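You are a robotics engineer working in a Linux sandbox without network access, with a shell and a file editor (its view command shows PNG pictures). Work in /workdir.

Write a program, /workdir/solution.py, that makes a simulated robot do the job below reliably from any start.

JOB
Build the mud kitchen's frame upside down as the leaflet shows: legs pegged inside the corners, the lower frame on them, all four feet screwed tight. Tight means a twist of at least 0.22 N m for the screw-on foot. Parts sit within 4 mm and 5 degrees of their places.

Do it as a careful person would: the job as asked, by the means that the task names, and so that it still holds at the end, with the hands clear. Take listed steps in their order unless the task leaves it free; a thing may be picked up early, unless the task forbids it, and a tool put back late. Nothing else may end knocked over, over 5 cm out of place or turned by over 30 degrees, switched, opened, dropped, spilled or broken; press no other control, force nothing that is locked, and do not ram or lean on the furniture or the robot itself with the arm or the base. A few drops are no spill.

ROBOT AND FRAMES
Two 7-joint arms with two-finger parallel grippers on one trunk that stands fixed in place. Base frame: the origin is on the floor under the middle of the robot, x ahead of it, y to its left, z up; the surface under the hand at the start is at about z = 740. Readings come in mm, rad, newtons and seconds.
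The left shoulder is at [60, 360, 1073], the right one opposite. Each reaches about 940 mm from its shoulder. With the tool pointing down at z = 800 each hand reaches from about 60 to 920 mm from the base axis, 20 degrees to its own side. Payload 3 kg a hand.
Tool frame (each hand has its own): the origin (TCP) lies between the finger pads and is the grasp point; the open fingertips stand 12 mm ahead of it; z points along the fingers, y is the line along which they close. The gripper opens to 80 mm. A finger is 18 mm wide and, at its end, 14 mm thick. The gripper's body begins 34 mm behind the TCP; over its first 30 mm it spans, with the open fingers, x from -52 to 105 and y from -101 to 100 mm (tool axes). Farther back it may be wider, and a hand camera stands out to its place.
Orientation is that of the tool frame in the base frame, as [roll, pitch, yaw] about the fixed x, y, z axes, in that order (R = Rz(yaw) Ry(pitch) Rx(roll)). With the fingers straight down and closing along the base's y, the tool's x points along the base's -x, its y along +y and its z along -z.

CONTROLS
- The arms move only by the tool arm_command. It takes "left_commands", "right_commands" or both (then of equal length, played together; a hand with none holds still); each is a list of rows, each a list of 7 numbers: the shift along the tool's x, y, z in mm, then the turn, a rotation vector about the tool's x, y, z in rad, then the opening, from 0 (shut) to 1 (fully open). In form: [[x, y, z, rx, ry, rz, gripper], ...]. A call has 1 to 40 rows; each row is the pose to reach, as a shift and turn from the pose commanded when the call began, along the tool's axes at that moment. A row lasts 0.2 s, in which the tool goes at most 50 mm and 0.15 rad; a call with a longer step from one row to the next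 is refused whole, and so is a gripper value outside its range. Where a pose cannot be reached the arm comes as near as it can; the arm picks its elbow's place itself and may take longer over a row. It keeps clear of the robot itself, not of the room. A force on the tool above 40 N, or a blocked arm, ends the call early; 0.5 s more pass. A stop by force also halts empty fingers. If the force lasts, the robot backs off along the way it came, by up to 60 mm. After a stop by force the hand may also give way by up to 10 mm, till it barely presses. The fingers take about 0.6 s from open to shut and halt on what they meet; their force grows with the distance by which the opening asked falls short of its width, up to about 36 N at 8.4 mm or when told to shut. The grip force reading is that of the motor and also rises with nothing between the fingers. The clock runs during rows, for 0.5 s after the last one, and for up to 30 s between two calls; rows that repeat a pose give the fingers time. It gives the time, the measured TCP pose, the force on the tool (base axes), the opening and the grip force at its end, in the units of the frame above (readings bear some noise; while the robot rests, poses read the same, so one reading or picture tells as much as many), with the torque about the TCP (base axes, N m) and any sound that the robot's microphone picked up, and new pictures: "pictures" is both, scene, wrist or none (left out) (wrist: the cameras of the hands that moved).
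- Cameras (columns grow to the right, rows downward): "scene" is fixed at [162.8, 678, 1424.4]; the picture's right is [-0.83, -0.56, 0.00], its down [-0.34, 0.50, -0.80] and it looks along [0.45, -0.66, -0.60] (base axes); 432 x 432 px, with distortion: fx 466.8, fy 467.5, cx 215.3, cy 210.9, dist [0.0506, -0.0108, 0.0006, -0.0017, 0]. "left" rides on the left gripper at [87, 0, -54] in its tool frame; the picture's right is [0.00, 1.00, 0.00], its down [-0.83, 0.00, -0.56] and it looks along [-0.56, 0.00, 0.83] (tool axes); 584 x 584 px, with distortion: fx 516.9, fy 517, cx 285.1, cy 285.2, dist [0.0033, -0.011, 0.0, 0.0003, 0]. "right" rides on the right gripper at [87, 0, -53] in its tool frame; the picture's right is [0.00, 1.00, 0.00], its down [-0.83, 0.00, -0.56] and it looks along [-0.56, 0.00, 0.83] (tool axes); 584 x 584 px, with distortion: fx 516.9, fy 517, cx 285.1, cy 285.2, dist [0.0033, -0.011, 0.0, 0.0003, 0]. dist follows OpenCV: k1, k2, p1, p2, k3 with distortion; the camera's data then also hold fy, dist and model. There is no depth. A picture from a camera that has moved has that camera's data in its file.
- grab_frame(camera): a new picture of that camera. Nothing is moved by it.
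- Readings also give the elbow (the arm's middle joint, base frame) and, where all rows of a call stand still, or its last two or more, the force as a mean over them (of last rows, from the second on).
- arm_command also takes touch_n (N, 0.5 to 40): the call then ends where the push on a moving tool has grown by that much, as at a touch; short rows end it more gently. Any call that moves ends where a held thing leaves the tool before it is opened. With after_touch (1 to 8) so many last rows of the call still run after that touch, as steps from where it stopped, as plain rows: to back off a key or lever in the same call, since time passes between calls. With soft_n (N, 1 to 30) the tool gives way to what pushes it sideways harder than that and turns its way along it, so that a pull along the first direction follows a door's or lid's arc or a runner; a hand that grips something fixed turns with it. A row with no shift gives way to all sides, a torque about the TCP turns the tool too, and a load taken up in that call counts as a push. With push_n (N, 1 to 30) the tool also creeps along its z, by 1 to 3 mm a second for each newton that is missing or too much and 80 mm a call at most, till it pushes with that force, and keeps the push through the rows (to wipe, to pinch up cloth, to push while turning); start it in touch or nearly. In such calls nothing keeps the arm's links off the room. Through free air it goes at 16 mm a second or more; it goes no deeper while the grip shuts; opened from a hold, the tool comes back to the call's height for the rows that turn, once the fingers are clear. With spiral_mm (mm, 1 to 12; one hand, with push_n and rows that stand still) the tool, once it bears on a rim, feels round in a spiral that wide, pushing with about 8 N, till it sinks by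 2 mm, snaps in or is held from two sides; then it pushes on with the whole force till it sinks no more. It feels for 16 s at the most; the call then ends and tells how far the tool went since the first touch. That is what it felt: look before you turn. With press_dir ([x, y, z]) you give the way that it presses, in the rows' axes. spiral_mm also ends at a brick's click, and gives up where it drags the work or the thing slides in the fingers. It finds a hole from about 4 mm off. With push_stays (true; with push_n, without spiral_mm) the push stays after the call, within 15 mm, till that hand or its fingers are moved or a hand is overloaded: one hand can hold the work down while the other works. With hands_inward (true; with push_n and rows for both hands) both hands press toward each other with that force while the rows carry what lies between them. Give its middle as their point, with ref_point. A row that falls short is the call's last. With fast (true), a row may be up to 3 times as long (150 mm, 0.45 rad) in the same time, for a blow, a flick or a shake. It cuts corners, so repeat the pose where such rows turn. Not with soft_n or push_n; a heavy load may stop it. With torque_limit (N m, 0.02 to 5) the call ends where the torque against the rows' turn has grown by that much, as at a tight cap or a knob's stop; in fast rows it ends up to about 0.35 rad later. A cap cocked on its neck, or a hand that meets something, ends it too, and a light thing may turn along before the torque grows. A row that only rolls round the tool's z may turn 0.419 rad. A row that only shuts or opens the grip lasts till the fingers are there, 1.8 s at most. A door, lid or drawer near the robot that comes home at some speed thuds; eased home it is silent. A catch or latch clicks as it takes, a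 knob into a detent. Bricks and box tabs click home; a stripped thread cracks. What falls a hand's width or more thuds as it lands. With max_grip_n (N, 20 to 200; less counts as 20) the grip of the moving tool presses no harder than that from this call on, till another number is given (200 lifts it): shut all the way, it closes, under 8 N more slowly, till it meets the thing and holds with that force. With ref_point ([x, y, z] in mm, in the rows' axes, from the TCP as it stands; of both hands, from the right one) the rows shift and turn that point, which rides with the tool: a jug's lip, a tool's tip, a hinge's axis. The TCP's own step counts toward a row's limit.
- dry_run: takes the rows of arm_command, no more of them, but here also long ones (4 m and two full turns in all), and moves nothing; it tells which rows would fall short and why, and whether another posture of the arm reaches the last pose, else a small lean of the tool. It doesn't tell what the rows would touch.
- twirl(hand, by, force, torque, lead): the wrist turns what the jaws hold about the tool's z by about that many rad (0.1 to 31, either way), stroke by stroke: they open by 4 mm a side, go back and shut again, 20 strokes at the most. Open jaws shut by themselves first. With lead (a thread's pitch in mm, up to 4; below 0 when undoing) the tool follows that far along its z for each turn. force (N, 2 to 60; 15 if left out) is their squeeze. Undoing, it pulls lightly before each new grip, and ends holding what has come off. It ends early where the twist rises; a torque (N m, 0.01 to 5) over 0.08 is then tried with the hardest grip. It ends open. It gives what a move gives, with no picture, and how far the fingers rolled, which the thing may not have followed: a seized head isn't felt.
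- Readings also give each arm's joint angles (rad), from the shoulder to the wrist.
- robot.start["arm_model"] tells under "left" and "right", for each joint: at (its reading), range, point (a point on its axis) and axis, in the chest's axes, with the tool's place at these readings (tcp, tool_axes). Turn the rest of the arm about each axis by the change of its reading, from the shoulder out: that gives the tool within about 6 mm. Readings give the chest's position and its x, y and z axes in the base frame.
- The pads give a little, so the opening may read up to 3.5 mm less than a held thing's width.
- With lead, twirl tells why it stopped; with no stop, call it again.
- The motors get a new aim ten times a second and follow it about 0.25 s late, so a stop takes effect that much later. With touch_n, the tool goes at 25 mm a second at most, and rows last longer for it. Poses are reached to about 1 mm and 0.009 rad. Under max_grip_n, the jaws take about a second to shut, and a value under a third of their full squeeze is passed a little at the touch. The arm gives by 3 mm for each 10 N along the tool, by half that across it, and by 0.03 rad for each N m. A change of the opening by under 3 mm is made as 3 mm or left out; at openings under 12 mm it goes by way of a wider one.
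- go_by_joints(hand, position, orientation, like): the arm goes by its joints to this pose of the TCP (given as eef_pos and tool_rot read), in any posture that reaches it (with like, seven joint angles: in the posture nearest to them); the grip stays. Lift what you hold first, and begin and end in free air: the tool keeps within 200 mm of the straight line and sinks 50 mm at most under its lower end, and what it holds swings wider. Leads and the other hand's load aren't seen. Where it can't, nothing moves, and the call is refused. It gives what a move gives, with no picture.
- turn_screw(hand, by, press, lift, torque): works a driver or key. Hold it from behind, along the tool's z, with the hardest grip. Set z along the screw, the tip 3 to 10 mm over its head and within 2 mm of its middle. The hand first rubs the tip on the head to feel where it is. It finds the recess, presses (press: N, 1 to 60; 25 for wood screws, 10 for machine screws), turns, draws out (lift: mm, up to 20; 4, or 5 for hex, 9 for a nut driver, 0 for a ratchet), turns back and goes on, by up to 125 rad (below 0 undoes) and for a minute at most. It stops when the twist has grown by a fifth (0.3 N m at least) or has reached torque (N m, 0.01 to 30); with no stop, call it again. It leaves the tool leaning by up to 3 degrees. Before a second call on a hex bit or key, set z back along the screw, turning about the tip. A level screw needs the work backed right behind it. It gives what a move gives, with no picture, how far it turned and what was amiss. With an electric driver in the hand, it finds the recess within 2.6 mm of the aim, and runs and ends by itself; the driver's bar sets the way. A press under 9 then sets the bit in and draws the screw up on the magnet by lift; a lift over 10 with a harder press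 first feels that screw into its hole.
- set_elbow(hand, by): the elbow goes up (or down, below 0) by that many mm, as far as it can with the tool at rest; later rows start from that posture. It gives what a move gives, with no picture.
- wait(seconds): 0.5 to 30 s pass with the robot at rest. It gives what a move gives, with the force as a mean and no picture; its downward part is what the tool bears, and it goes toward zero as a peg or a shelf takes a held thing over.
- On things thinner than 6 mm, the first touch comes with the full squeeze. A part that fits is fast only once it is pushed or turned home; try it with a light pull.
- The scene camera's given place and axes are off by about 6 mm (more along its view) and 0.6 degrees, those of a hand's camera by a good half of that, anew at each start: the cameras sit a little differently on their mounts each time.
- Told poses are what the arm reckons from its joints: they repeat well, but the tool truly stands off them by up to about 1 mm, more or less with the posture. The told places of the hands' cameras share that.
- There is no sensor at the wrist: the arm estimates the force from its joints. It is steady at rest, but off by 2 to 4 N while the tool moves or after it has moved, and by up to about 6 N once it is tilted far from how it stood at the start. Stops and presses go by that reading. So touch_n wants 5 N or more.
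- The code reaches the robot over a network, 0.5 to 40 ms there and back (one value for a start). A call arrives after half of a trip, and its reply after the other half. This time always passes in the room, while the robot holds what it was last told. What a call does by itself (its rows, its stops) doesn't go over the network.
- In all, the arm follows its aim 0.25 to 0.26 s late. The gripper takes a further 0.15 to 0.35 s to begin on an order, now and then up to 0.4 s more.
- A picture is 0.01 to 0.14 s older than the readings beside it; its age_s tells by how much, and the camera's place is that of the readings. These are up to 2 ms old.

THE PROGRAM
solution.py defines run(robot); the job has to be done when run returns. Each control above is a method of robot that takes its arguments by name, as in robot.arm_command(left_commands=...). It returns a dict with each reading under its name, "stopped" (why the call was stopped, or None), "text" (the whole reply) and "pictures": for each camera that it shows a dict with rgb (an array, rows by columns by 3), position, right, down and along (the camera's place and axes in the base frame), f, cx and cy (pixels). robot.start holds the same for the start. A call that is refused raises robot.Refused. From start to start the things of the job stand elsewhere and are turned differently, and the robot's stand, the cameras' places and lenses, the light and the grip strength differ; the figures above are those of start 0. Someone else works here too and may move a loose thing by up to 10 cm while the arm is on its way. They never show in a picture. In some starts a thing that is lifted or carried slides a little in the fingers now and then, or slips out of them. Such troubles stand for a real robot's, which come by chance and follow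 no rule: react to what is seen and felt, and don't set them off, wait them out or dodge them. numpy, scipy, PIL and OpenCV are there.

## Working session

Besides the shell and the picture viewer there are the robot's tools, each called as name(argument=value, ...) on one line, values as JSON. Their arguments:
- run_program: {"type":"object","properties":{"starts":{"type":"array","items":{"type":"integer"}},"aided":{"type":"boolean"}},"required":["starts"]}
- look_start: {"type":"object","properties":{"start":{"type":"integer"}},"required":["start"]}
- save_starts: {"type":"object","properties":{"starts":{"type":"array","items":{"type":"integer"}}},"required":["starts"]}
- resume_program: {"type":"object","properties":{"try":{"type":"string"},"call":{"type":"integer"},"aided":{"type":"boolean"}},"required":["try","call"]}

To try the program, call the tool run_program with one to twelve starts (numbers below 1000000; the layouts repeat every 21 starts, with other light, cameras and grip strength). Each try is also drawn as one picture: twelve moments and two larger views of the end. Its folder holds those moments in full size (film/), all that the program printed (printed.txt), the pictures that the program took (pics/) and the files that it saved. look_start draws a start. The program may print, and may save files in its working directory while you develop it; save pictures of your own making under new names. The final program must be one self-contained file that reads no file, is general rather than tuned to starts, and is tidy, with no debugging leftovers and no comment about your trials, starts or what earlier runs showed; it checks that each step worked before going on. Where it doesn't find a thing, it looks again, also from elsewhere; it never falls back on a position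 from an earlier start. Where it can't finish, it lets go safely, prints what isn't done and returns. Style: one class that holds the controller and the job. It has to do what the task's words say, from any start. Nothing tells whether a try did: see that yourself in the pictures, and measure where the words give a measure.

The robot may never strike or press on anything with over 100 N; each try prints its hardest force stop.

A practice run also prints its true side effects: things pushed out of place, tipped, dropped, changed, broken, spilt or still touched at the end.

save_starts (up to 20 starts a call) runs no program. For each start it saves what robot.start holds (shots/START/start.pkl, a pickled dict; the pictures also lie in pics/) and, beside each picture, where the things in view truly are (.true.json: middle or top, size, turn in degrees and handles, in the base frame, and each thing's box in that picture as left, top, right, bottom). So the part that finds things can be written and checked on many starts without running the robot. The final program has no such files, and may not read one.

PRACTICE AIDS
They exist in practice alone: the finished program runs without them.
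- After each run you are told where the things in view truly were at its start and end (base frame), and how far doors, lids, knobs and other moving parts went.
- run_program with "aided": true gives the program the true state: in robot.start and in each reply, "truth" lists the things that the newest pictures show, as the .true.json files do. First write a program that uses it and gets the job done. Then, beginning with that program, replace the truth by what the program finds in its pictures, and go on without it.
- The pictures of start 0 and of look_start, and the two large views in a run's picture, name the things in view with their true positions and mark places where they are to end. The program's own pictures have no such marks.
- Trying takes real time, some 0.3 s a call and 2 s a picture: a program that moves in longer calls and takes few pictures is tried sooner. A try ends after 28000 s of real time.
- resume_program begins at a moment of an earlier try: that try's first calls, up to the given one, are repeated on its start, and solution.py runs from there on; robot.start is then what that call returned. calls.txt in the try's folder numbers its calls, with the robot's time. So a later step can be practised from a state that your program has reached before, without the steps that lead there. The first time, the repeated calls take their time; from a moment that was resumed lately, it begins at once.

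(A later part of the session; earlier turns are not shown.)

```bash
cd /workdir && cat src/60_job.py
```

```text
    # ---------------------------------------------------------------- fitting the parts

    def see_frame(self, view):
        """Measures the frame's place anew, if the view shows the frame."""
        seated = [seat.part for seat in self.seats if seat.part]
        held = [part for part in self.held.values() if part]
        others, (p, R) = seated + held + self.loose('leg'), (self.frame.p, self.frame.R)
        if len(self.visible_edges(view, self.frame, others)[0]) < 4:
            return
        for reaches, play in ((8, 5, 3, 2), 3), ((24, 16, 10, 6, 3, 2), 10):
            self.frame.p, self.frame.R = p, R
            self.fit([self.frame], [view], [[play, play, 0.1, 0.0005, 0.0005, play / 300]], reaches, others)
            self.settle()
            if self.frame.quality > 0.6:
                return
        moved = np.linalg.norm(self.frame.p - p) + 180 * np.linalg.norm(turn_of(R.T @ self.frame.R))
        if self.frame.quality < 0.45 or moved > 6:
            raise Setback("the frame isn't where it was")

    def turn_at(self, hand, seat, rises=(0, 60)):
        """Of the turns in which the held part fills its seat, the one that suits the arm best; in the frame's axes."""
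        def comfort(R):
            poses = [self.tool_for(hand, *pose_in(self.frame, seat.p + rise * Z, R)) for rise in rises]
            postures = [self.posture(hand, *pose) for pose in poses]
            return min(min(posture.slack, 30) - abs(posture.twist) for posture in postures)
        return max(seat.R @ seat.alike, key=comfort)

    def fit_leg(self, hand, seat):
        """Leans the leg, feels its low corner into a corner of the socket, and stands it up on the way down."""
        leg, R = self.held[hand], self.turn_at(hand, seat)

        def leaning(corner, lean, inset, height):
            tilt = turn(np.cross(Z, corner) * lean * DEG)
            low = seat.p * (1, 1, 0) + corner * (15.5 - inset) + (FRAME_TOP + height) * Z
            return pose_in(self.frame, low - tilt @ corner * 15, tilt @ R)

        def comfort(corner):
            p, facing = self.tool_for(hand, *leaning(corner, 12, 4.5, 22))
            return min(self.posture(hand, p, facing).slack, 60) + min(self.room(hand, p[None], facing[None])[0], 15)

        def straighten(corner):
            self.check_load(hand)
            self.carry(hand, [leaning(corner, 0, 0.5, leg.p[2] - TABLE - FRAME_TOP + 1)], 4, touch_n=12)

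        for corner in sorted((np.array([x, y, 0]) for x in (1, -1) for y in (1, -1)), key=comfort, reverse=True)[:3]:
            self.see_frame(self.bring(hand, *leaning(corner, 12, 4.5, 22)))
            self.carry(hand, [leaning(corner, 12, 4.5, 4)], 20)
            steps = (12, 4.5, -3.3), (12, -5, -3.3), (12, -5, -7), (8, -4, -9), (4, -3, -12), (0, -1, -18)
            stopped = self.carry(hand, [leaning(corner, *step) for step in steps], 4, touch_n=12)
            for _ in range(3):
                if stopped:
                    straighten(corner)
                stopped = self.carry(hand, [leaning(corner, 0, 0.5, -59)], 5, touch_n=8)
                if leg.p[2] < TABLE + FRAME_FLOOR + 4:
                    self.let_go(hand, 70)
                    return
                if leg.p[2] > TABLE + FRAME_TOP - 8:
                    break
            straighten(corner)
            self.shift(hand, (TABLE + FRAME_TOP + 22 - leg.p[2]) * Z, step=10)
        raise Setback("the leg doesn't go into its socket")

    def fit_peg(self, hand, seat):
        """Feels the peg's tip into its hole, slides it most of the way in and lets go."""
        peg, inward = self.held[hand], seat.R[:, 0]

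        def out_by(gap, up=0.0, side=0.0):
            return pose_in(self.frame, seat.p - gap * inward + (0, side, up), seat.R)

        def gap():
            return (out_by(0)[0] - peg.p) @ self.frame.R @ inward

        for offset in PEG_PROBES:
            self.see_frame(self.bring(hand, *out_by(PEG_SHAFT + 16, up=70)))
            self.carry(hand, [out_by(PEG_SHAFT + 16, *offset)], 30)
            self.carry(hand, [out_by(PEG_SHAFT + 5, *offset)], 10)
            self.carry(hand, [out_by(PEG_SHAFT - 10, *offset)], 3, touch_n=6)
            self.see_frame(self.check_load(hand))
            if peg.R[:, 0] @ self.frame.R @ inward < np.cos(7 * DEG):
                raise Setback('the peg has turned in the fingers')
            if gap() < PEG_SHAFT - 5:
                break
            self.carry(hand, [out_by(PEG_SHAFT + 16, *offset)], 10)
        else:
            raise Setback("the peg doesn't find its hole")
        for _ in range(3):
            if not self.carry(hand, [out_by(13)], 4, touch_n=6):
                break
        self.set_jaws(hand, GRASPS['peg'].opening)
        self.held[hand] = None
        self.shift(hand, self.frame.R @ inward * -42, step=20)

    def push_peg(self, hand, seat):
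        """Pushes the peg home with the shut fingers."""
        inward, R = self.frame.R @ seat.R[:, 0], self.frame.R @ seat.R @ aim(0, 20 * DEG)
        home = pose_in(self.frame, seat.p + 8 * Z, seat.R)[0] - (PEG_HEAD + 13) * inward
        self.opening[hand] = 0
        self.go(hand, home - 45 * inward, R)
        self.move(hand, home - 18 * inward, R, step=6)
        self.move(hand, home + 3 * inward, R, step=3, touch_n=15)
        self.shift(hand, -30 * inward, step=15)

    def fit_rail(self, hand, seat):
        """Sets the rail, sloping a little, first on the stud under the camera and then on the far one."""
        rail, half = self.held[hand], RAIL_HALF[seat.kind] - 15
        middle, level = pose_in(self.frame, seat.p, self.turn_at(hand, seat))
        end = np.sign(rail.in_hand[1][0, 0])
        near, far = (np.array([side * end * half, 0, -9 * (seat.kind == 'long rail')]) for side in (1, -1))
        sloping = level @ turn(Y * end * 10 / (2 * half))

        def set_on(hole, point):
            return point - sloping @ hole, sloping

        def engages(hole, tip):
            self.carry(hand, [set_on(hole, tip + 4 * Z)], 10)
            miss = (tip - rail.p - rail.R @ hole) * (1, 1, 0)
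            if np.linalg.norm(miss) > 0.6:
                self.shift(hand, miss)
            self.shift(hand, (tip - rail.p - rail.R @ hole - 7 * Z) * Z, step=3, touch_n=6)
            self.check_load(hand)
            return (rail.p + rail.R @ hole - tip)[2] < -3.5

        tip = middle + level @ (end * half, 0, FRAME_FLOOR + LEG_TIP - RAIL_LEVEL)
        for probe in PROBES[[0, 0, 1, 2, 3, 4]]:
            tip = self.stud_tip(self.bring(hand, *set_on(near, tip + level @ (end * 22, 30, 22))), tip)
            self.carry(hand, [set_on(near, tip + 12 * Z)], 20)
            if engages(near, tip + level @ probe):
                break
            self.shift(hand, 25 * Z, step=10)
        else:
            raise Setback(f"the {rail.kind} doesn't find the first stud")
        if not any(engages(far, tip + level @ (probe - 2 * end * half * X)) for probe in PROBES):
            raise Setback(f"the {rail.kind} doesn't find the second stud")
        self.carry(hand, [(rail.p - 4 * Z, level)], 4, touch_n=7)
        height = self.tool(hand)[0][2] + middle[2] - rail.p[2] - 1
        if not any(self.rub_down(hand, seat, height, reach) for reach in (1.8, 3.5, 5.5)):
            raise Setback(f"the {rail.kind} doesn't go all the way down")
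        self.let_go(hand)

    def rub_down(self, hand, seat, height, reach):
        """Presses a rail down, working its shoulders past the other rails' edges. Tells whether it got that low."""
        start = self.tool(hand)[0]
        along, outward = self.frame.R @ seat.R[:, 0], self.frame.R @ unit(seat.p * (1, 1, 0))
        for side in (0, 1, -1, 0) if seat.kind == 'short rail' else (0, 0):
            place = (start + reach * side * along + abs(side) * outward)[:2]
            self.move(hand, np.r_[place, max(height, self.tool(hand)[0][2] - 2)], step=2)
            self.move(hand, np.r_[place, height], step=3, touch_n=7)
        return self.tool(hand)[0][2] < height + 3

    def fit_foot(self, hand, seat):
        """Turns the foot onto its stud till a light pull shows that the thread has it, and runs it well down."""
        foot = self.held[hand]
        tip = pose_in(self.frame, seat.p * (1, 1, 0) + (FRAME_FLOOR + LEG_TIP) * Z, seat.R)[0]
        facing = self.upright(hand, tip + 15 * Z, self.twist_range(hand)[0] + 0.8)[1]
        R = turn(Z * heading(facing @ foot.in_hand[1][:, 0]))

        def catches(point):
            self.carry(hand, [(point + 12 * Z, turn(Z * heading(foot.R[:, 0])))], 25)
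            self.wind_back(hand)
            wound = turn(Z * heading(foot.R[:, 0]))
            self.carry(hand, [(point + 3 * Z, wound)], 10)
            unloaded = self.force(hand)
            self.carry(hand, [(point - 12 * Z, wound)], 2, touch_n=5)
            self.shift(hand, -1.2 * Z)
            self.roll(hand, STROKE, THREAD_PITCH)
            if self.resists_pull(hand, unloaded):
                return True
            self.wind_back(hand)
            return False

        for probes in PROBES[:1], PROBES[:5], PROBES:
            tip = self.stud_tip(self.bring(hand, tip + 22 * Z - 45 * facing[:, 0], R), tip)
            if any(catches(tip + facing @ probe) for probe in probes):
                break
            self.shift(hand, 20 * Z, step=10)
        else:
            raise Setback("the foot doesn't catch on its stud")
        self.held[hand], seat.part = None, foot
        for _ in range(5):
            self.set_jaws(hand, 45)
            self.wind_back(hand)
            self.grip_foot(hand, 20)
            self.roll(hand, STROKE, THREAD_PITCH)
        self.set_jaws(hand, 45)

    def resists_pull(self, hand, unloaded):
        """Pulls lightly upward, and tells whether what the hand holds stays behind. If so, it eases off again."""
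        low = self.tool(hand)[0][2]
        for pull in (9, 3, 3, 3):
            self.shift(hand, pull * Z, step=3)
            if (unloaded - self.force(hand))[2] > 6:
                self.shift(hand, -7.5 * Z, step=3)
                return True
            if self.tool(hand)[0][2] > low + 10:
                break
        return False

    def grip_foot(self, hand, force):
        self.set_jaws(hand, 0, max_grip_n=force)
        if abs(self.width(hand) - GRASPS['foot'].widths[0]) > 4:
            raise Setback("the foot isn't on its stud")

    def twist(self, hand):
        """Turns the tool a short step in the tightening direction, and returns the twist that it then bears."""
        self.roll(hand, 0.04)
        return self.now[hand + '_ft_torque'][2]

    def snug(self, hand):
        """Turns the foot with the hardest grip, and returns the highest twist that it bore for some steps on end."""
        self.set_jaws(hand, 50)
        self.wind_back(hand)
        idle = np.mean([self.twist(hand) for _ in range(5)])
        self.grip_foot(hand, 200)
        readings, borne = [self.twist(hand) for _ in range(3)], 0.0
        while len(readings) < 18 and borne < FOOT_TWIST + 0.12:
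            readings.append(self.twist(hand))
            borne = max(borne, np.mean(readings[-4:]) - idle)
        self.set_jaws(hand, 50)
        return borne

    def tighten(self, hand, seat):
        """Turns the foot on till it is measured to bear the twist asked for, and lifts the hand off."""
        p = pose_in(self.frame, seat.p + 16 * Z, seat.R)[0]
        if np.linalg.norm(self.tool(hand)[0] - p) > 20:
            p = p + self.inspect(hand, seat) * (1, 1, 0)
            self.opening[hand] = 50
            self.go(hand, *self.upright(hand, p + 40 * Z, 0))
            self.move(hand, p, step=8, touch_n=10)
        for _ in range(3):
            self.wind_back(hand)
            self.grip_foot(hand, 200)
            self.take(self.robot.twirl(hand=hand, by=12.0, lead=THREAD_PITCH, force=20, torque=FOOT_TWIST))
            if tight := self.snug(hand) > FOOT_TWIST:
                break
        self.shift(hand, 50 * Z, step=25)
        if not tight:
            raise Setback("the foot doesn't get tight")

    def inspect(self, hand, seat):
        """Looks at a fitted part, and returns how far it is off its place."""
        p, R = pose_in(self.frame, seat.p, seat.R)
        self.opening[hand] = 80
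        target = p + (120 if seat.kind == 'leg' else 0) * Z
        view = self.look_at(hand, target, 280, (-30, -20) if seat.kind == 'peg' else (0, -15, 10))
        self.see_frame(view)
        p, R = pose_in(self.frame, seat.p, seat.R)
        outs = (0, 6, 13, 25) if seat.kind == 'peg' else (0,)
        tries = [Record(kind=seat.kind, p=p - out * R[:, 0], R=R) for out in outs]
        for tried in tries:
            self.fit([tried], [view], [[3, 3, 3, 0.02, 0.02, 0.02]], (8, 5, 3, 2),
                     [part for part in self.parts if part is not seat.part])
        best = max(tries, key=lambda tried: tried.quality)
        if best.quality < LEAST_QUALITY[seat.kind]:
            raise Setback(f"the {seat.kind} isn't in its place")
        return best.p - p

    def finish(self, seat):
        """Brings a part that sits in its seat all the way home, and checks that it is."""
        seat.tries += 1
        if seat.kind == 'peg':
            self.push_peg(seat.hand, seat)
        if seat.kind == 'foot':
            self.tighten(seat.hand, seat)
        offset = self.inspect(seat.hand, seat)
        seat.done = seat.kind != 'peg' or offset @ self.frame.R @ seat.R[:, 0] > -2.2

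    # ---------------------------------------------------------------- the job

    def next_righting(self, kind):
        """How to deal with a fallen part that is of this kind or in the frame's way; None if there is nothing to do."""
        fallen = [part for part in self.loose(kind) + self.in_the_way(self.work_pose) if self.astray(part)]
        pairs = self.outlook() if fallen else []
        return first_of(self.retrieval(pair.part, pair.hands) for pair in pairs if pair.part in fallen)

    def fit_next(self, kind):
        pairs = self.pairings(kind, self.frame)
        if not pairs:
            raise Setback(f'a {kind} is missing')
        ready = [pair for pair in pairs if pair.way]
        if not ready:
            plan = (first_of(self.parking(pair.part, pair.hands) for pair in pairs)
                    or first_of(self.retrieval(pair.part, pair.hands) for pair in pairs))
            if not plan:
                raise Setback(f'no {kind} can be taken')
            self.relocate(plan)
            return
        pair = max(ready, key=lambda pair: pair.part.p[0] if kind == 'leg' else pair.way.ease)
        hand, seat = pair.way.hand, pair.seat
        if 'rail' in kind:
            middle = pose_in(self.frame, seat.p, seat.R)[0]
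            self.see_frame(self.look_at(hand, middle, 300, (-10, -25, 5)))
        self.pick(pair.part, pair.way)
        seat.hand, seat.tries = hand, 0
        {'leg': self.fit_leg, 'peg': self.fit_peg, 'foot': self.fit_foot}.get(kind, self.fit_rail)(hand, seat)
        seat.part = pair.part
        self.settle()

    def next_step(self):
        """Does what comes next. Tells whether there was anything left to do."""
        unfinished = [seat for seat in self.seats if seat.part and not seat.done and seat.tries < MOST_TRIES]
        kinds = [kind for kind in ORDER if self.open_seats(kind)]
        if unfinished:
            self.finish(unfinished[0])
        elif not kinds:
            return False
        elif plan := self.next_righting(kinds[0]):
            self.relocate(plan)
        elif not self.sited:
            self.choose_work_pose()
        elif plan := kinds[0] == 'leg' and self.next_clearing():
            self.relocate(plan)
        elif self.work_pose is not self.frame:
            raise Setback("the frame's way can't be cleared")
        else:
            self.fit_next(kinds[0])
        return True
```

```bash
cd /workdir && cat src/40_plan.py
```

```text
    # ---------------------------------------------------------------- choosing grasps and places

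    def loose(self, kind=None):
        seated = [seat.part for seat in self.seats]
        return [part for part in self.parts if part.kind not in ('frame', 'leaflet') and part not in seated
                and kind in (None, part.kind)]

    def astray(self, part):
        """Whether the part lies otherwise than right way up on the bare table."""
        return part.R[2, 2] < (0.98 if part.kind == 'peg' else 0.999) or self.height(part) > 3

    def open_seats(self, kind):
        return [seat for seat in self.seats if seat.kind == kind and seat.part is None]

    def ease(self, hand, places, turns, opening, fixed, backs=(0, 45, 100)):
        """How comfortably the arm holds each pose and backs away from it: up to 30, below zero if it can't."""
        ease = np.full(len(places), 30.0)
        for back in backs[:2]:
            ease = np.minimum(ease, self.posture(hand, places - back * turns[:, :, 2], turns).slack)
        for back in backs:
            left = np.flatnonzero(ease > 0)
            if len(left):
                blocks = self.arm_blocks(hand, places[left] - back * turns[left, :, 2], turns[left], opening)
                room = np.minimum(gaps(blocks, fixed, 20), self.headroom(blocks[:, 4:]) - 5)
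                ease[left] = np.minimum(ease[left], 2 * room - 3)
        return ease

    def off_table(self, places, turns):
        """How far the tool must rise from each pose for its fingers to clear the table."""
        return (2.5 - self.headroom(blocks_at(hand_blocks(40)[:2], places, turns))).clip(0)

    @staticmethod
    def covered(part, fixed):
        """Whether one of the fixed blocks overhangs the part, so that lifting it would take that along."""
        blocks = blocks_at(SHAPES[part.kind].blocks, part.p + np.outer((0, 12, 28), Z), np.array([part.R] * 3))
        room = gaps(blocks, fixed, 5)
        return room.min() < min(room[0], 3) - 2

    def grasps(self, part, fixed, fitting, hands=HANDS):
        """The ways to take the part among the fixed blocks, best first. Each has the tool's pose in its frame.

        The hand comes from above; only to a standing leg may it come from the side, as the last choice.
        """
        table, ways, in_order = GRASPS[part.kind], [], not self.astray(part)
        steep = -(part.R @ table.R)[:, 2, 2] > (FROM_SIDE if part.kind == 'leg' and in_order else FROM_ABOVE)
        index = np.flatnonzero(table.fits & in_order if fitting else steep)
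        if not len(index) or self.covered(part, fixed):
            return ways
        places, turns = pose_in(part, table.p[index], table.R[index])
        rise, tilts = self.off_table(places, turns), np.arccos(-turns[:, 2, 2].clip(-1, 1))
        places[:, 2] += rise
        for hand in hands:
            ease = np.where(rise < 9, self.ease(hand, places, turns, table.opening, fixed), -1)
            twist = self.posture(hand, places, turns).twist
            merit = ease - table.cost[index] - np.abs(twist) - 12 * tilts * (not fitting)
            merit -= 30 * (np.cos(tilts) < FROM_ABOVE)
            for i in np.flatnonzero(ease > 0):
                failed = self.failures.count((part, hand, index[i]))
                ways.append(Record(hand=hand, p=(places[i] - part.p) @ part.R, R=table.R[index[i]], index=index[i],
                                   ease=ease[i], twist=twist[i], merit=merit[i] - 12 * failed, first=None))
        return sorted(ways, key=lambda way: -way.merit)

    def seat_ease(self, hand, seat, frame, grasps):
        """How comfortably the hand brings a part to its seat in a frame that stands so, for each of the grasps."""
        table = GRASPS[seat.kind]
        alike = (seat.R @ seat.alike)[:, None]
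        places, turns = pose_in(frame, seat.p + (alike @ table.p[grasps, :, None])[..., 0], alike @ table.R[grasps])
        places, turns = places.reshape(-1, 3), turns.reshape(-1, 3, 3)
        fixed = self.obstacles(parts=self.of_kind('leaflet'))
        ease = self.ease(hand, places, turns, table.opening, fixed, (0, 70))
        if seat.kind == 'peg':
            places = places - (PEG_SHAFT + 16) * frame.R @ seat.R[:, 0]
            ease = np.minimum(ease, self.ease(hand, places, turns, table.opening, fixed, (0, 70)) + 10)
        return ease.reshape(len(alike), -1).max(0)

    def frame_way(self, goal):
        """Frame poses along its way to the goal, lifted over the flat parts."""
        lift = FRAME_LIFT * Z
        places, turns = self.line((self.frame.p + lift, self.frame.R), (goal.p + lift, goal.R), 20.0)
        return np.vstack([self.frame.p + lift, places]), np.concatenate([self.frame.R[None], turns])

    def frame_sweep(self, goal):
        """The blocks that the frame fills on its way to the goal and there."""
        outer = blocks_of([SHAPES['frame'].bounds])
        there = blocks_at(outer, goal.p, goal.R)
        return there if goal is self.frame else np.concatenate([there, blocks_at(outer, *self.frame_way(goal))[:, 0]])

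    def in_the_way(self, goal):
        """The loose parts that keep the frame from going to the goal."""
        if goal is self.frame:
            return []
        sweep = self.frame_sweep(goal)
        return [part for part in self.loose() if gaps(self.obstacles(parts=[part])[None], sweep[:1])[0] < 12
                or part.kind == 'leg' and gaps(self.obstacles(parts=[part])[None], sweep)[0] < 18]

    def later_obstacles(self, part, frame):
        """What will stand about when the part's turn comes, with the frame standing so."""
        kinds = ORDER[ORDER.index(part.kind) + 1:] + ('leaflet',)
        others = [other for other in self.loose() + self.of_kind('leaflet') if other.kind in kinds]
        blocks = BUILT[:1] if part.kind == 'leg' else BUILT
        return np.concatenate([self.obstacles([part], others), blocks_at(blocks, frame.p, frame.R)])

    def shut_in(self, part):
        """Whether no hand could take the part in any way when its turn comes."""
        return not self.grasps(part, self.later_obstacles(part, self.work_pose), False)

    def pairings(self, kind, frame, later=False):
        """Shares out the loose parts of a kind among its open seats, as things stand now or will stand later.

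        Each pair names the hands that reach the seat, and the best way to take the part for it, if there is one.
        Where no hand reaches a seat in comfort, the better one has to make do.
        """
        parts, seats = self.loose(kind), self.open_seats(kind)
        fitting = np.flatnonzero(GRASPS[kind].fits)
        serves = {(seat, hand): self.seat_ease(hand, seat, frame, fitting) for seat in seats for hand in HANDS}
        for seat in seats:
            allowance = np.clip(9 - max(serves[seat, hand][0] for hand in HANDS), 0, 19)
            serves.update({(seat, hand): serves[seat, hand] + allowance for hand in HANDS})
        costs, pairs = np.zeros((len(parts), len(seats))), {}
        for i, part in enumerate(parts):
            ways = self.grasps(part, self.later_obstacles(part, frame) if later else self.obstacles([part]), True)
            for j, seat in enumerate(seats):
                merits = {way: way.merit + serves[seat, way.hand][way.index] for way in ways
                          if min(way.ease, serves[seat, way.hand][way.index]) > 4 * later}
                way = max(merits, key=merits.get, default=None)
                distance = np.linalg.norm(pose_in(frame, seat.p, seat.R)[0] - part.p)
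                costs[i, j] = (distance / 100) ** 2 - merits.get(way, -200)
                pairs[i, j] = Record(part=part, seat=seat, way=way,
                                     hands=[hand for hand in HANDS if serves[seat, hand][0] > 8])
        return [pairs[at] for at in zip(*linear_sum_assignment(costs))]

    def outlook(self):
        """The pairings of all loose parts, each as it will be when its turn comes."""
        return [pair for kind in ORDER for pair in self.pairings(kind, self.work_pose, later=True)]

    def work_poses(self):
        """The frame poses in which a hand reaches every seat, those with least to be moved first."""
        frame = self.frame
        yaw = heading(frame.R[:, 0])
        turns = [turn(Z * (yaw + wrap(to * DEG - yaw, np.pi))) for to in range(70, 111, 10)]
        goals = [frame] + [Record(kind='frame', p=np.array([x, y, TABLE]), R=R)
                           for x in range(520, 721, 20) for y in range(-160, 161, 20) for R in turns]
        rigid = self.obstacles(self.loose())
        stuck, costs = {part for part in self.loose() if not self.grasps(part, rigid, False)}, {}
        for goal in goals:
            footprint = pose_in(goal, SHAPES['frame'].bounds.corners, goal.R)[0]
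            inside = depth_in([self.table_top], footprint).min()
            if (goal is frame or inside > -45) and stuck.isdisjoint(blocking := self.in_the_way(goal)):
                costs[goal] = ((goal is not frame) * (1 + np.linalg.norm(goal.p[:2] - (600, 0)) / 100 + (inside < 10))
                               + len(blocking) + 0.4 * len(self.of_kind('leg', blocking)))
        for goal in sorted(costs, key=costs.get):
            if (all(any(self.seat_ease(hand, seat, goal, [0])[0] > 15 for hand in HANDS) for seat in self.seats)
                    and (goal is frame or self.frame_grasp(goal, self.loose()))):
                yield goal

    def choose_work_pose(self):
        """Settles where to build, by thinking some clearly different poses through."""
        costs = {}
        for goal in self.work_poses():
            if all(other is self.frame or np.abs(goal.p - other.p).max() > 25 or goal.R[0] @ other.R[0] < 0.98
                   for other in costs):
                costs[goal] = self.rehearse(goal)
                if len(costs) >= 4 and min(costs.values()) < 20 or len(costs) >= 25:
                    break
        if not costs:
            raise Setback('there is no room to build')
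        self.work_pose, self.sited = min(costs, key=costs.get), True

    def rehearse(self, goal):
        """How many moves it takes to get ready for building at the goal; 20 and more if that can't be done."""
        poses = {part: (part.p, part.R) for part in self.parts}
        self.work_pose, moves = goal, 0
        while moves < 15 and (plan := self.next_clearing()):
            plan.part.p, plan.part.R = plan.spot.p, plan.spot.R
            moves += 2 if plan.part is self.frame else 1
            if plan.part is self.frame:
                self.work_pose = self.frame
        moves += sum(20 if self.shut_in(pair.part) else 5 for pair in self.outlook() if not pair.way)
        moves += 100 * (self.work_pose is not self.frame)
        for part, pose in poses.items():
            part.p, part.R = pose
        return moves

    def next_clearing(self):
        """What to move next so that the frame stands at its work pose and all parts can be taken; None if nothing."""
        blocking, pairs = self.in_the_way(self.work_pose), self.outlook()
        awkward = sorted((pair for pair in pairs if pair.part in blocking or not pair.way),
                         key=lambda pair: pair.part not in blocking)
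        plan = (first_of(self.parking(pair.part, pair.hands) for pair in awkward)
                or first_of(self.making_room(pair.part, pairs) for pair in awkward)
                or first_of(self.parking(pair.part, hands=None) for pair in awkward
                            if pair.part in blocking or self.shut_in(pair.part)))
        if plan or blocking or self.work_pose is self.frame:
            return plan
        way = self.frame_grasp(self.work_pose)
        return way and Record(part=self.frame, way=way, spot=self.work_pose)

    def frame_grasp(self, goal, without=()):
        """A way to hold the frame's crossbar with which it can be carried to the goal, or None."""
        fixed = self.obstacles([self.frame, *without])
        places, turns = self.frame_way(goal)
        if gaps(blocks_at(BUILT[:1], places, turns), fixed).min() > 5:
            for way in self.grasps(self.frame, fixed, False):
                if self.ease(way.hand, places + turns @ way.p, turns @ way.R, 50, fixed, (-FRAME_LIFT, 0)).min() > 0:
                    return way
        return None

    def free_places(self, part, reserved):
        """Poses, right way up, clear of all else, of the frame's way and of the reserved blocks; nearest first."""
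        model = SHAPES[part.kind]
        spots = self.grid((360, 840), (-720, 720), TABLE - model.corners[:, 2].min(), 30).reshape(-1, 3)
        turns = turn(Z * np.arange(-180, 180, 30)[:, None] * DEG) @ turn(Z * heading(part.R[:, 0]))
        places, turns = np.repeat(spots, len(turns), 0), np.tile(turns, (len(spots), 1, 1))
        kept = depth_in([self.table_top], places[:, None] + model.bounds.corners @ turns.transpose(0, 2, 1)).min(1) > 20
        places, turns = places[kept], turns[kept]
        blocks = blocks_at(blocks_of([model.bounds]), places, turns)
        sweep = self.frame_sweep(self.work_pose)
        fixed = np.concatenate([self.obstacles([part, self.frame]), sweep if part.kind == 'leg' else sweep[:1],
                                self.frame_sweep(self.frame), reserved])
        room = gaps(blocks, fixed, 50)
        swing = np.linalg.norm(turn_of(turns @ part.R.T), axis=1)
        cost = np.linalg.norm(places - part.p, axis=1) + 40 * swing - 4 * room
        for pair in self.outlook() if part.kind == 'leg' else ():
            if pair.part.kind != 'leg' and not pair.way:
                cost += 6 * (220 - np.linalg.norm(places - pair.part.p, axis=1)).clip(0)
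        order = np.argsort(cost)
        order = order[room[order] > 16]
        return places[order], turns[order]

    def parking(self, part, hands, reserved=NOTHING):
        """A way to hold the part and a place to put it, from which one of the hands can fit it later; or None.

        With no hands named, any place will do from which it can be taken again.
        """
        ways = self.grasps(part, self.obstacles([part]), False)
        if self.astray(part):
            ways = [way for way in ways if -way.R[2, 2] > FROM_ABOVE]
        return self.setting_down(part, ways, hands, reserved)

    def retrieval(self, part, hands):
        """The plainest move that brings an awkward part nearer to being fitted by one of the hands; or None."""
        ways = self.grasps(part, self.obstacles([part]), False)
        if plan := self.parking(part, hands) or self.tipping(part, ways):
            return plan
        passes = self.handovers(part, ways)
        light = [other for other in self.loose() if other.kind != 'leg' or self.astray(other)]
        return (self.setting_down(part, passes, hands, NOTHING)
                or self.astray(part) and (self.parking(part, None) or self.setting_down(part, passes, None, NOTHING))
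                or self.making_room(part, self.outlook()) or self.dragging(part, []) or self.dragging(part, light))

    def tipping(self, part, ways):
        """For a foot that stands on its rim, a way to lean it so far that it settles right way up; or None."""
        if part.kind != 'foot' or abs(part.R[2, 2]) > 0.5:
            return None
        axis, middle = unit(np.cross(part.R[:, 2], Z)), pose_in(part, FOOT_HEIGHT / 2 * Z, UPRIGHT)[0]
        for lean, way in itertools.product((75, 60, 45), ways):
            R = turn(axis * lean * DEG) @ part.R
            spot = Record(kind='foot', p=middle - FOOT_HEIGHT / 2 * R[:, 2], R=R)
            spot.p[2] -= self.height(spot)
            spot.settled = Record(p=np.r_[spot.p[:2], TABLE], R=turn(axis * 90 * DEG) @ part.R)
            p, R = pose_in(spot, way.p[None], way.R[None])
            if self.ease(way.hand, p, R, GRASPS['foot'].opening, self.obstacles([part]))[0] > 0:
                return Record(part=part, way=way, spot=spot)
        return None

    def dragging(self, part, pushed):
        """A fingertip's press on a low part, and a spot where it can be taken to slide it to; or None.

        On its way it may shove the pushed parts along.
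        """
        def handy(spot):
            return sum(way.ease > 8 for way in self.grasps(spot, firm, False)) >= 2

        fixed, firm, body = self.obstacles([part]), self.obstacles([part] + pushed), LOOKS[part.kind][0][0].corners
        corners, sizes = pose_in(part, body, UPRIGHT)[0], np.ptp(body, axis=0)
        if corners[:, 2].max() > TABLE + 40 or handy(part):
            return None
        reach = part.R[:, sizes.argmax()] * (1, 1, 0) * max(sizes.max() / 2 - 20, 0)
        points = np.r_[corners.mean(0)[:2], corners[:, 2].max()] + np.outer((0, 0.5, -0.5, 1, -1), reach)
        turns = np.tile(PRESS_TURNS, (len(points), 1, 1))
        places = np.repeat(points, len(PRESS_TURNS), 0) - 12 * turns[:, :, 2] + 9 * np.abs(turns[:, 2, :1]) * Z
        presses = {hand: np.flatnonzero(self.ease(hand, places, turns, 0, fixed) > 0) for hand in HANDS}
        for length, direction in itertools.product(range(40, 280, 30), turn(Z * np.arange(18)[:, None] * 20 * DEG) @ X):
            shifts = np.outer(range(0, length + 1, 10), direction)
            spot = Record(kind=part.kind, p=part.p + shifts[-1], R=part.R)
            room = gaps(blocks_at(SHAPES[part.kind].blocks, part.p + shifts, np.array([part.R] * len(shifts))), firm)
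            inside = depth_in([self.table_top], corners.mean(0) + shifts[-1])
            if room.min() > min(room[0], 5) - 1 and inside > 70 and handy(spot):
                for hand, index in presses.items():
                    eases = [self.ease(hand, places[index] + by, turns[index], 0, fixed) for by in shifts[1::3]]
                    ease = np.min(eases, 0)
                    for i in index[ease > max(0, min(ease.max(initial=0) / 2, 15))]:
                        if (part, hand, -i) not in self.failures:
                            press = Record(hand=hand, p=(places[i] - part.p) @ part.R, R=part.R.T @ turns[i], index=-i)
                            return Record(part=part, way=None, press=press, spot=spot)
        return None

    def handovers(self, part, ways):
        """Ways for the other hand to take the part by its top from a hand that holds it up in one of these ways."""
        table, found = GRASPS[part.kind], []
        tops = np.flatnonzero(table.R[:, 2, 2] < -0.9)

        def swept(p, R, opening):
            blocks = [blocks_at(hand_blocks(opening), p - back * R[..., 2], R) for back in (0, 30, 60)]
            return np.concatenate(blocks, -3)

        for first in ways:
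            if sum(way.first.hand == first.hand for way in found) < 3:
                opening = round(self.grip_width(part, part.R @ first.R)) + 8
                apart = gaps(swept(table.p[tops], table.R[tops], table.opening), swept(first.p, first.R, opening), 15)
                if apart.max() > 4:
                    choices = tops[np.argsort(table.cost[tops] - apart)[:np.sum(apart > max(4, apart.max() - 4))]]
                    found += itertools.islice(self.meetings(part, first, choices[:24]), 1)
        return found

    def meetings(self, part, first, choices):
        """Poses in the air at which the other hand can take the part, with one of the chosen grasps; best first."""
        table, giver, taker = GRASPS[part.kind], first.hand, self.other(first.hand)
        slack = self.posture(giver, MEETING_PLACE, MEETING_TURNS).slack
        giving, slack = MEETING_TURNS[slack > 30], slack[slack > 30]
        turns = giving @ first.R.T
        places = MEETING_PLACE - turns @ first.p
        taking = turns[:, None] @ table.R[choices]
        grips = places[:, None] + table.p[choices] @ turns.transpose(0, 2, 1)
        posture = self.posture(taker, grips, taking)
        merit = (np.minimum(posture.slack, slack[:, None]).clip(max=120) - 2 * table.cost[choices]
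                 - 100 * np.maximum(taking[..., 2, 2], giving[:, None, 2, 2]) - 1000 * (posture.slack < 30))
        fixed = self.obstacles([part])
        for i, j in np.c_[np.unravel_index(np.argsort(-merit, None)[:20], merit.shape)]:
            moving = [self.arm_blocks(giver, MEETING_PLACE[None], giving[i, None], table.opening),
                      self.arm_blocks(taker, grips[i, j, None], taking[i, j, None], table.opening),
                      blocks_at(SHAPES[part.kind].blocks, places[i, None], turns[i, None])]
            if (posture.slack[i, j] > 30 and gaps(np.concatenate(moving, 1), fixed)[0] > 30
                    and gaps(moving[0][:, -5:], moving[1][0, -5:])[0] > 30):
                yield Record(hand=taker, p=table.p[choices[j]], R=table.R[choices[j]], twist=posture.twist[i, j],
                             merit=first.merit + merit[i, j] / 10, first=first, air=Record(p=places[i], R=turns[i]))

    def setting_down(self, part, ways, hands, reserved):
        """The best of the ways together with a spot on which it sets the part down right way up; or None."""
        if not ways:
            return None
        fixed, opening = self.obstacles([part]), GRASPS[part.kind].opening
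        places, turns = self.free_places(part, reserved)
        later, suits, plans = self.later_obstacles(part, self.work_pose), {}, {}
        for hand in HANDS:
            for way in [way for way in ways if way.hand == hand][:20]:
                tool_places, tool_turns = places + turns @ way.p, turns @ way.R
                posture = self.posture(hand, tool_places, tool_turns)
                near = np.flatnonzero((posture.slack > 20) & (np.abs(posture.twist - way.twist) < 2.5))
                near = near[self.off_table(tool_places[near], tool_turns[near]) < 3][:600] if len(near) else near
                for i in near[self.ease(hand, tool_places[near], tool_turns[near], opening, fixed) > 15][:150]:
                    spot = Record(kind=part.kind, p=places[i], R=turns[i])
                    if i not in suits:
                        retakes = self.grasps(spot, later, bool(hands), hands or HANDS)
                        suits[i] = any(retake.ease > 15 for retake in retakes)
                    if suits[i]:
                        plans[hand] = Record(part=part, way=way, spot=spot)
                        break
                if hand in plans:
                    break
        return min(plans.values(), key=lambda plan: np.linalg.norm(plan.spot.p - part.p) - 10 * plan.way.merit,
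                   default=None)

    def making_room(self, part, pairs):
        """How to put aside one of the fewest loose parts that keep the hands from this one; or None."""
        others = {other: self.obstacles(parts=[other]) for other in self.loose() if other is not part}
        covering, choices = [other for other, own in others.items() if self.covered(part, own)], []
        for way in self.grasps(part, self.obstacles(self.loose()), False)[:60]:
            p, R = pose_in(part, way.p, way.R)
            places = p - np.outer((0, 45, 100), R[:, 2])
            blocks = self.arm_blocks(way.hand, places, np.array([R] * 3), GRASPS[part.kind].opening)
            hindering = [other for other, own in others.items() if gaps(blocks, own).min() < 4 or other in covering]
            choices.append((hindering, np.concatenate(blocks)))
        hindering, room = min(choices, key=lambda choice: len(choice[0]), default=([], NOTHING))
        return first_of(self.parking(pair.part, pair.hands, room) for pair in pairs if pair.part in hindering)
```

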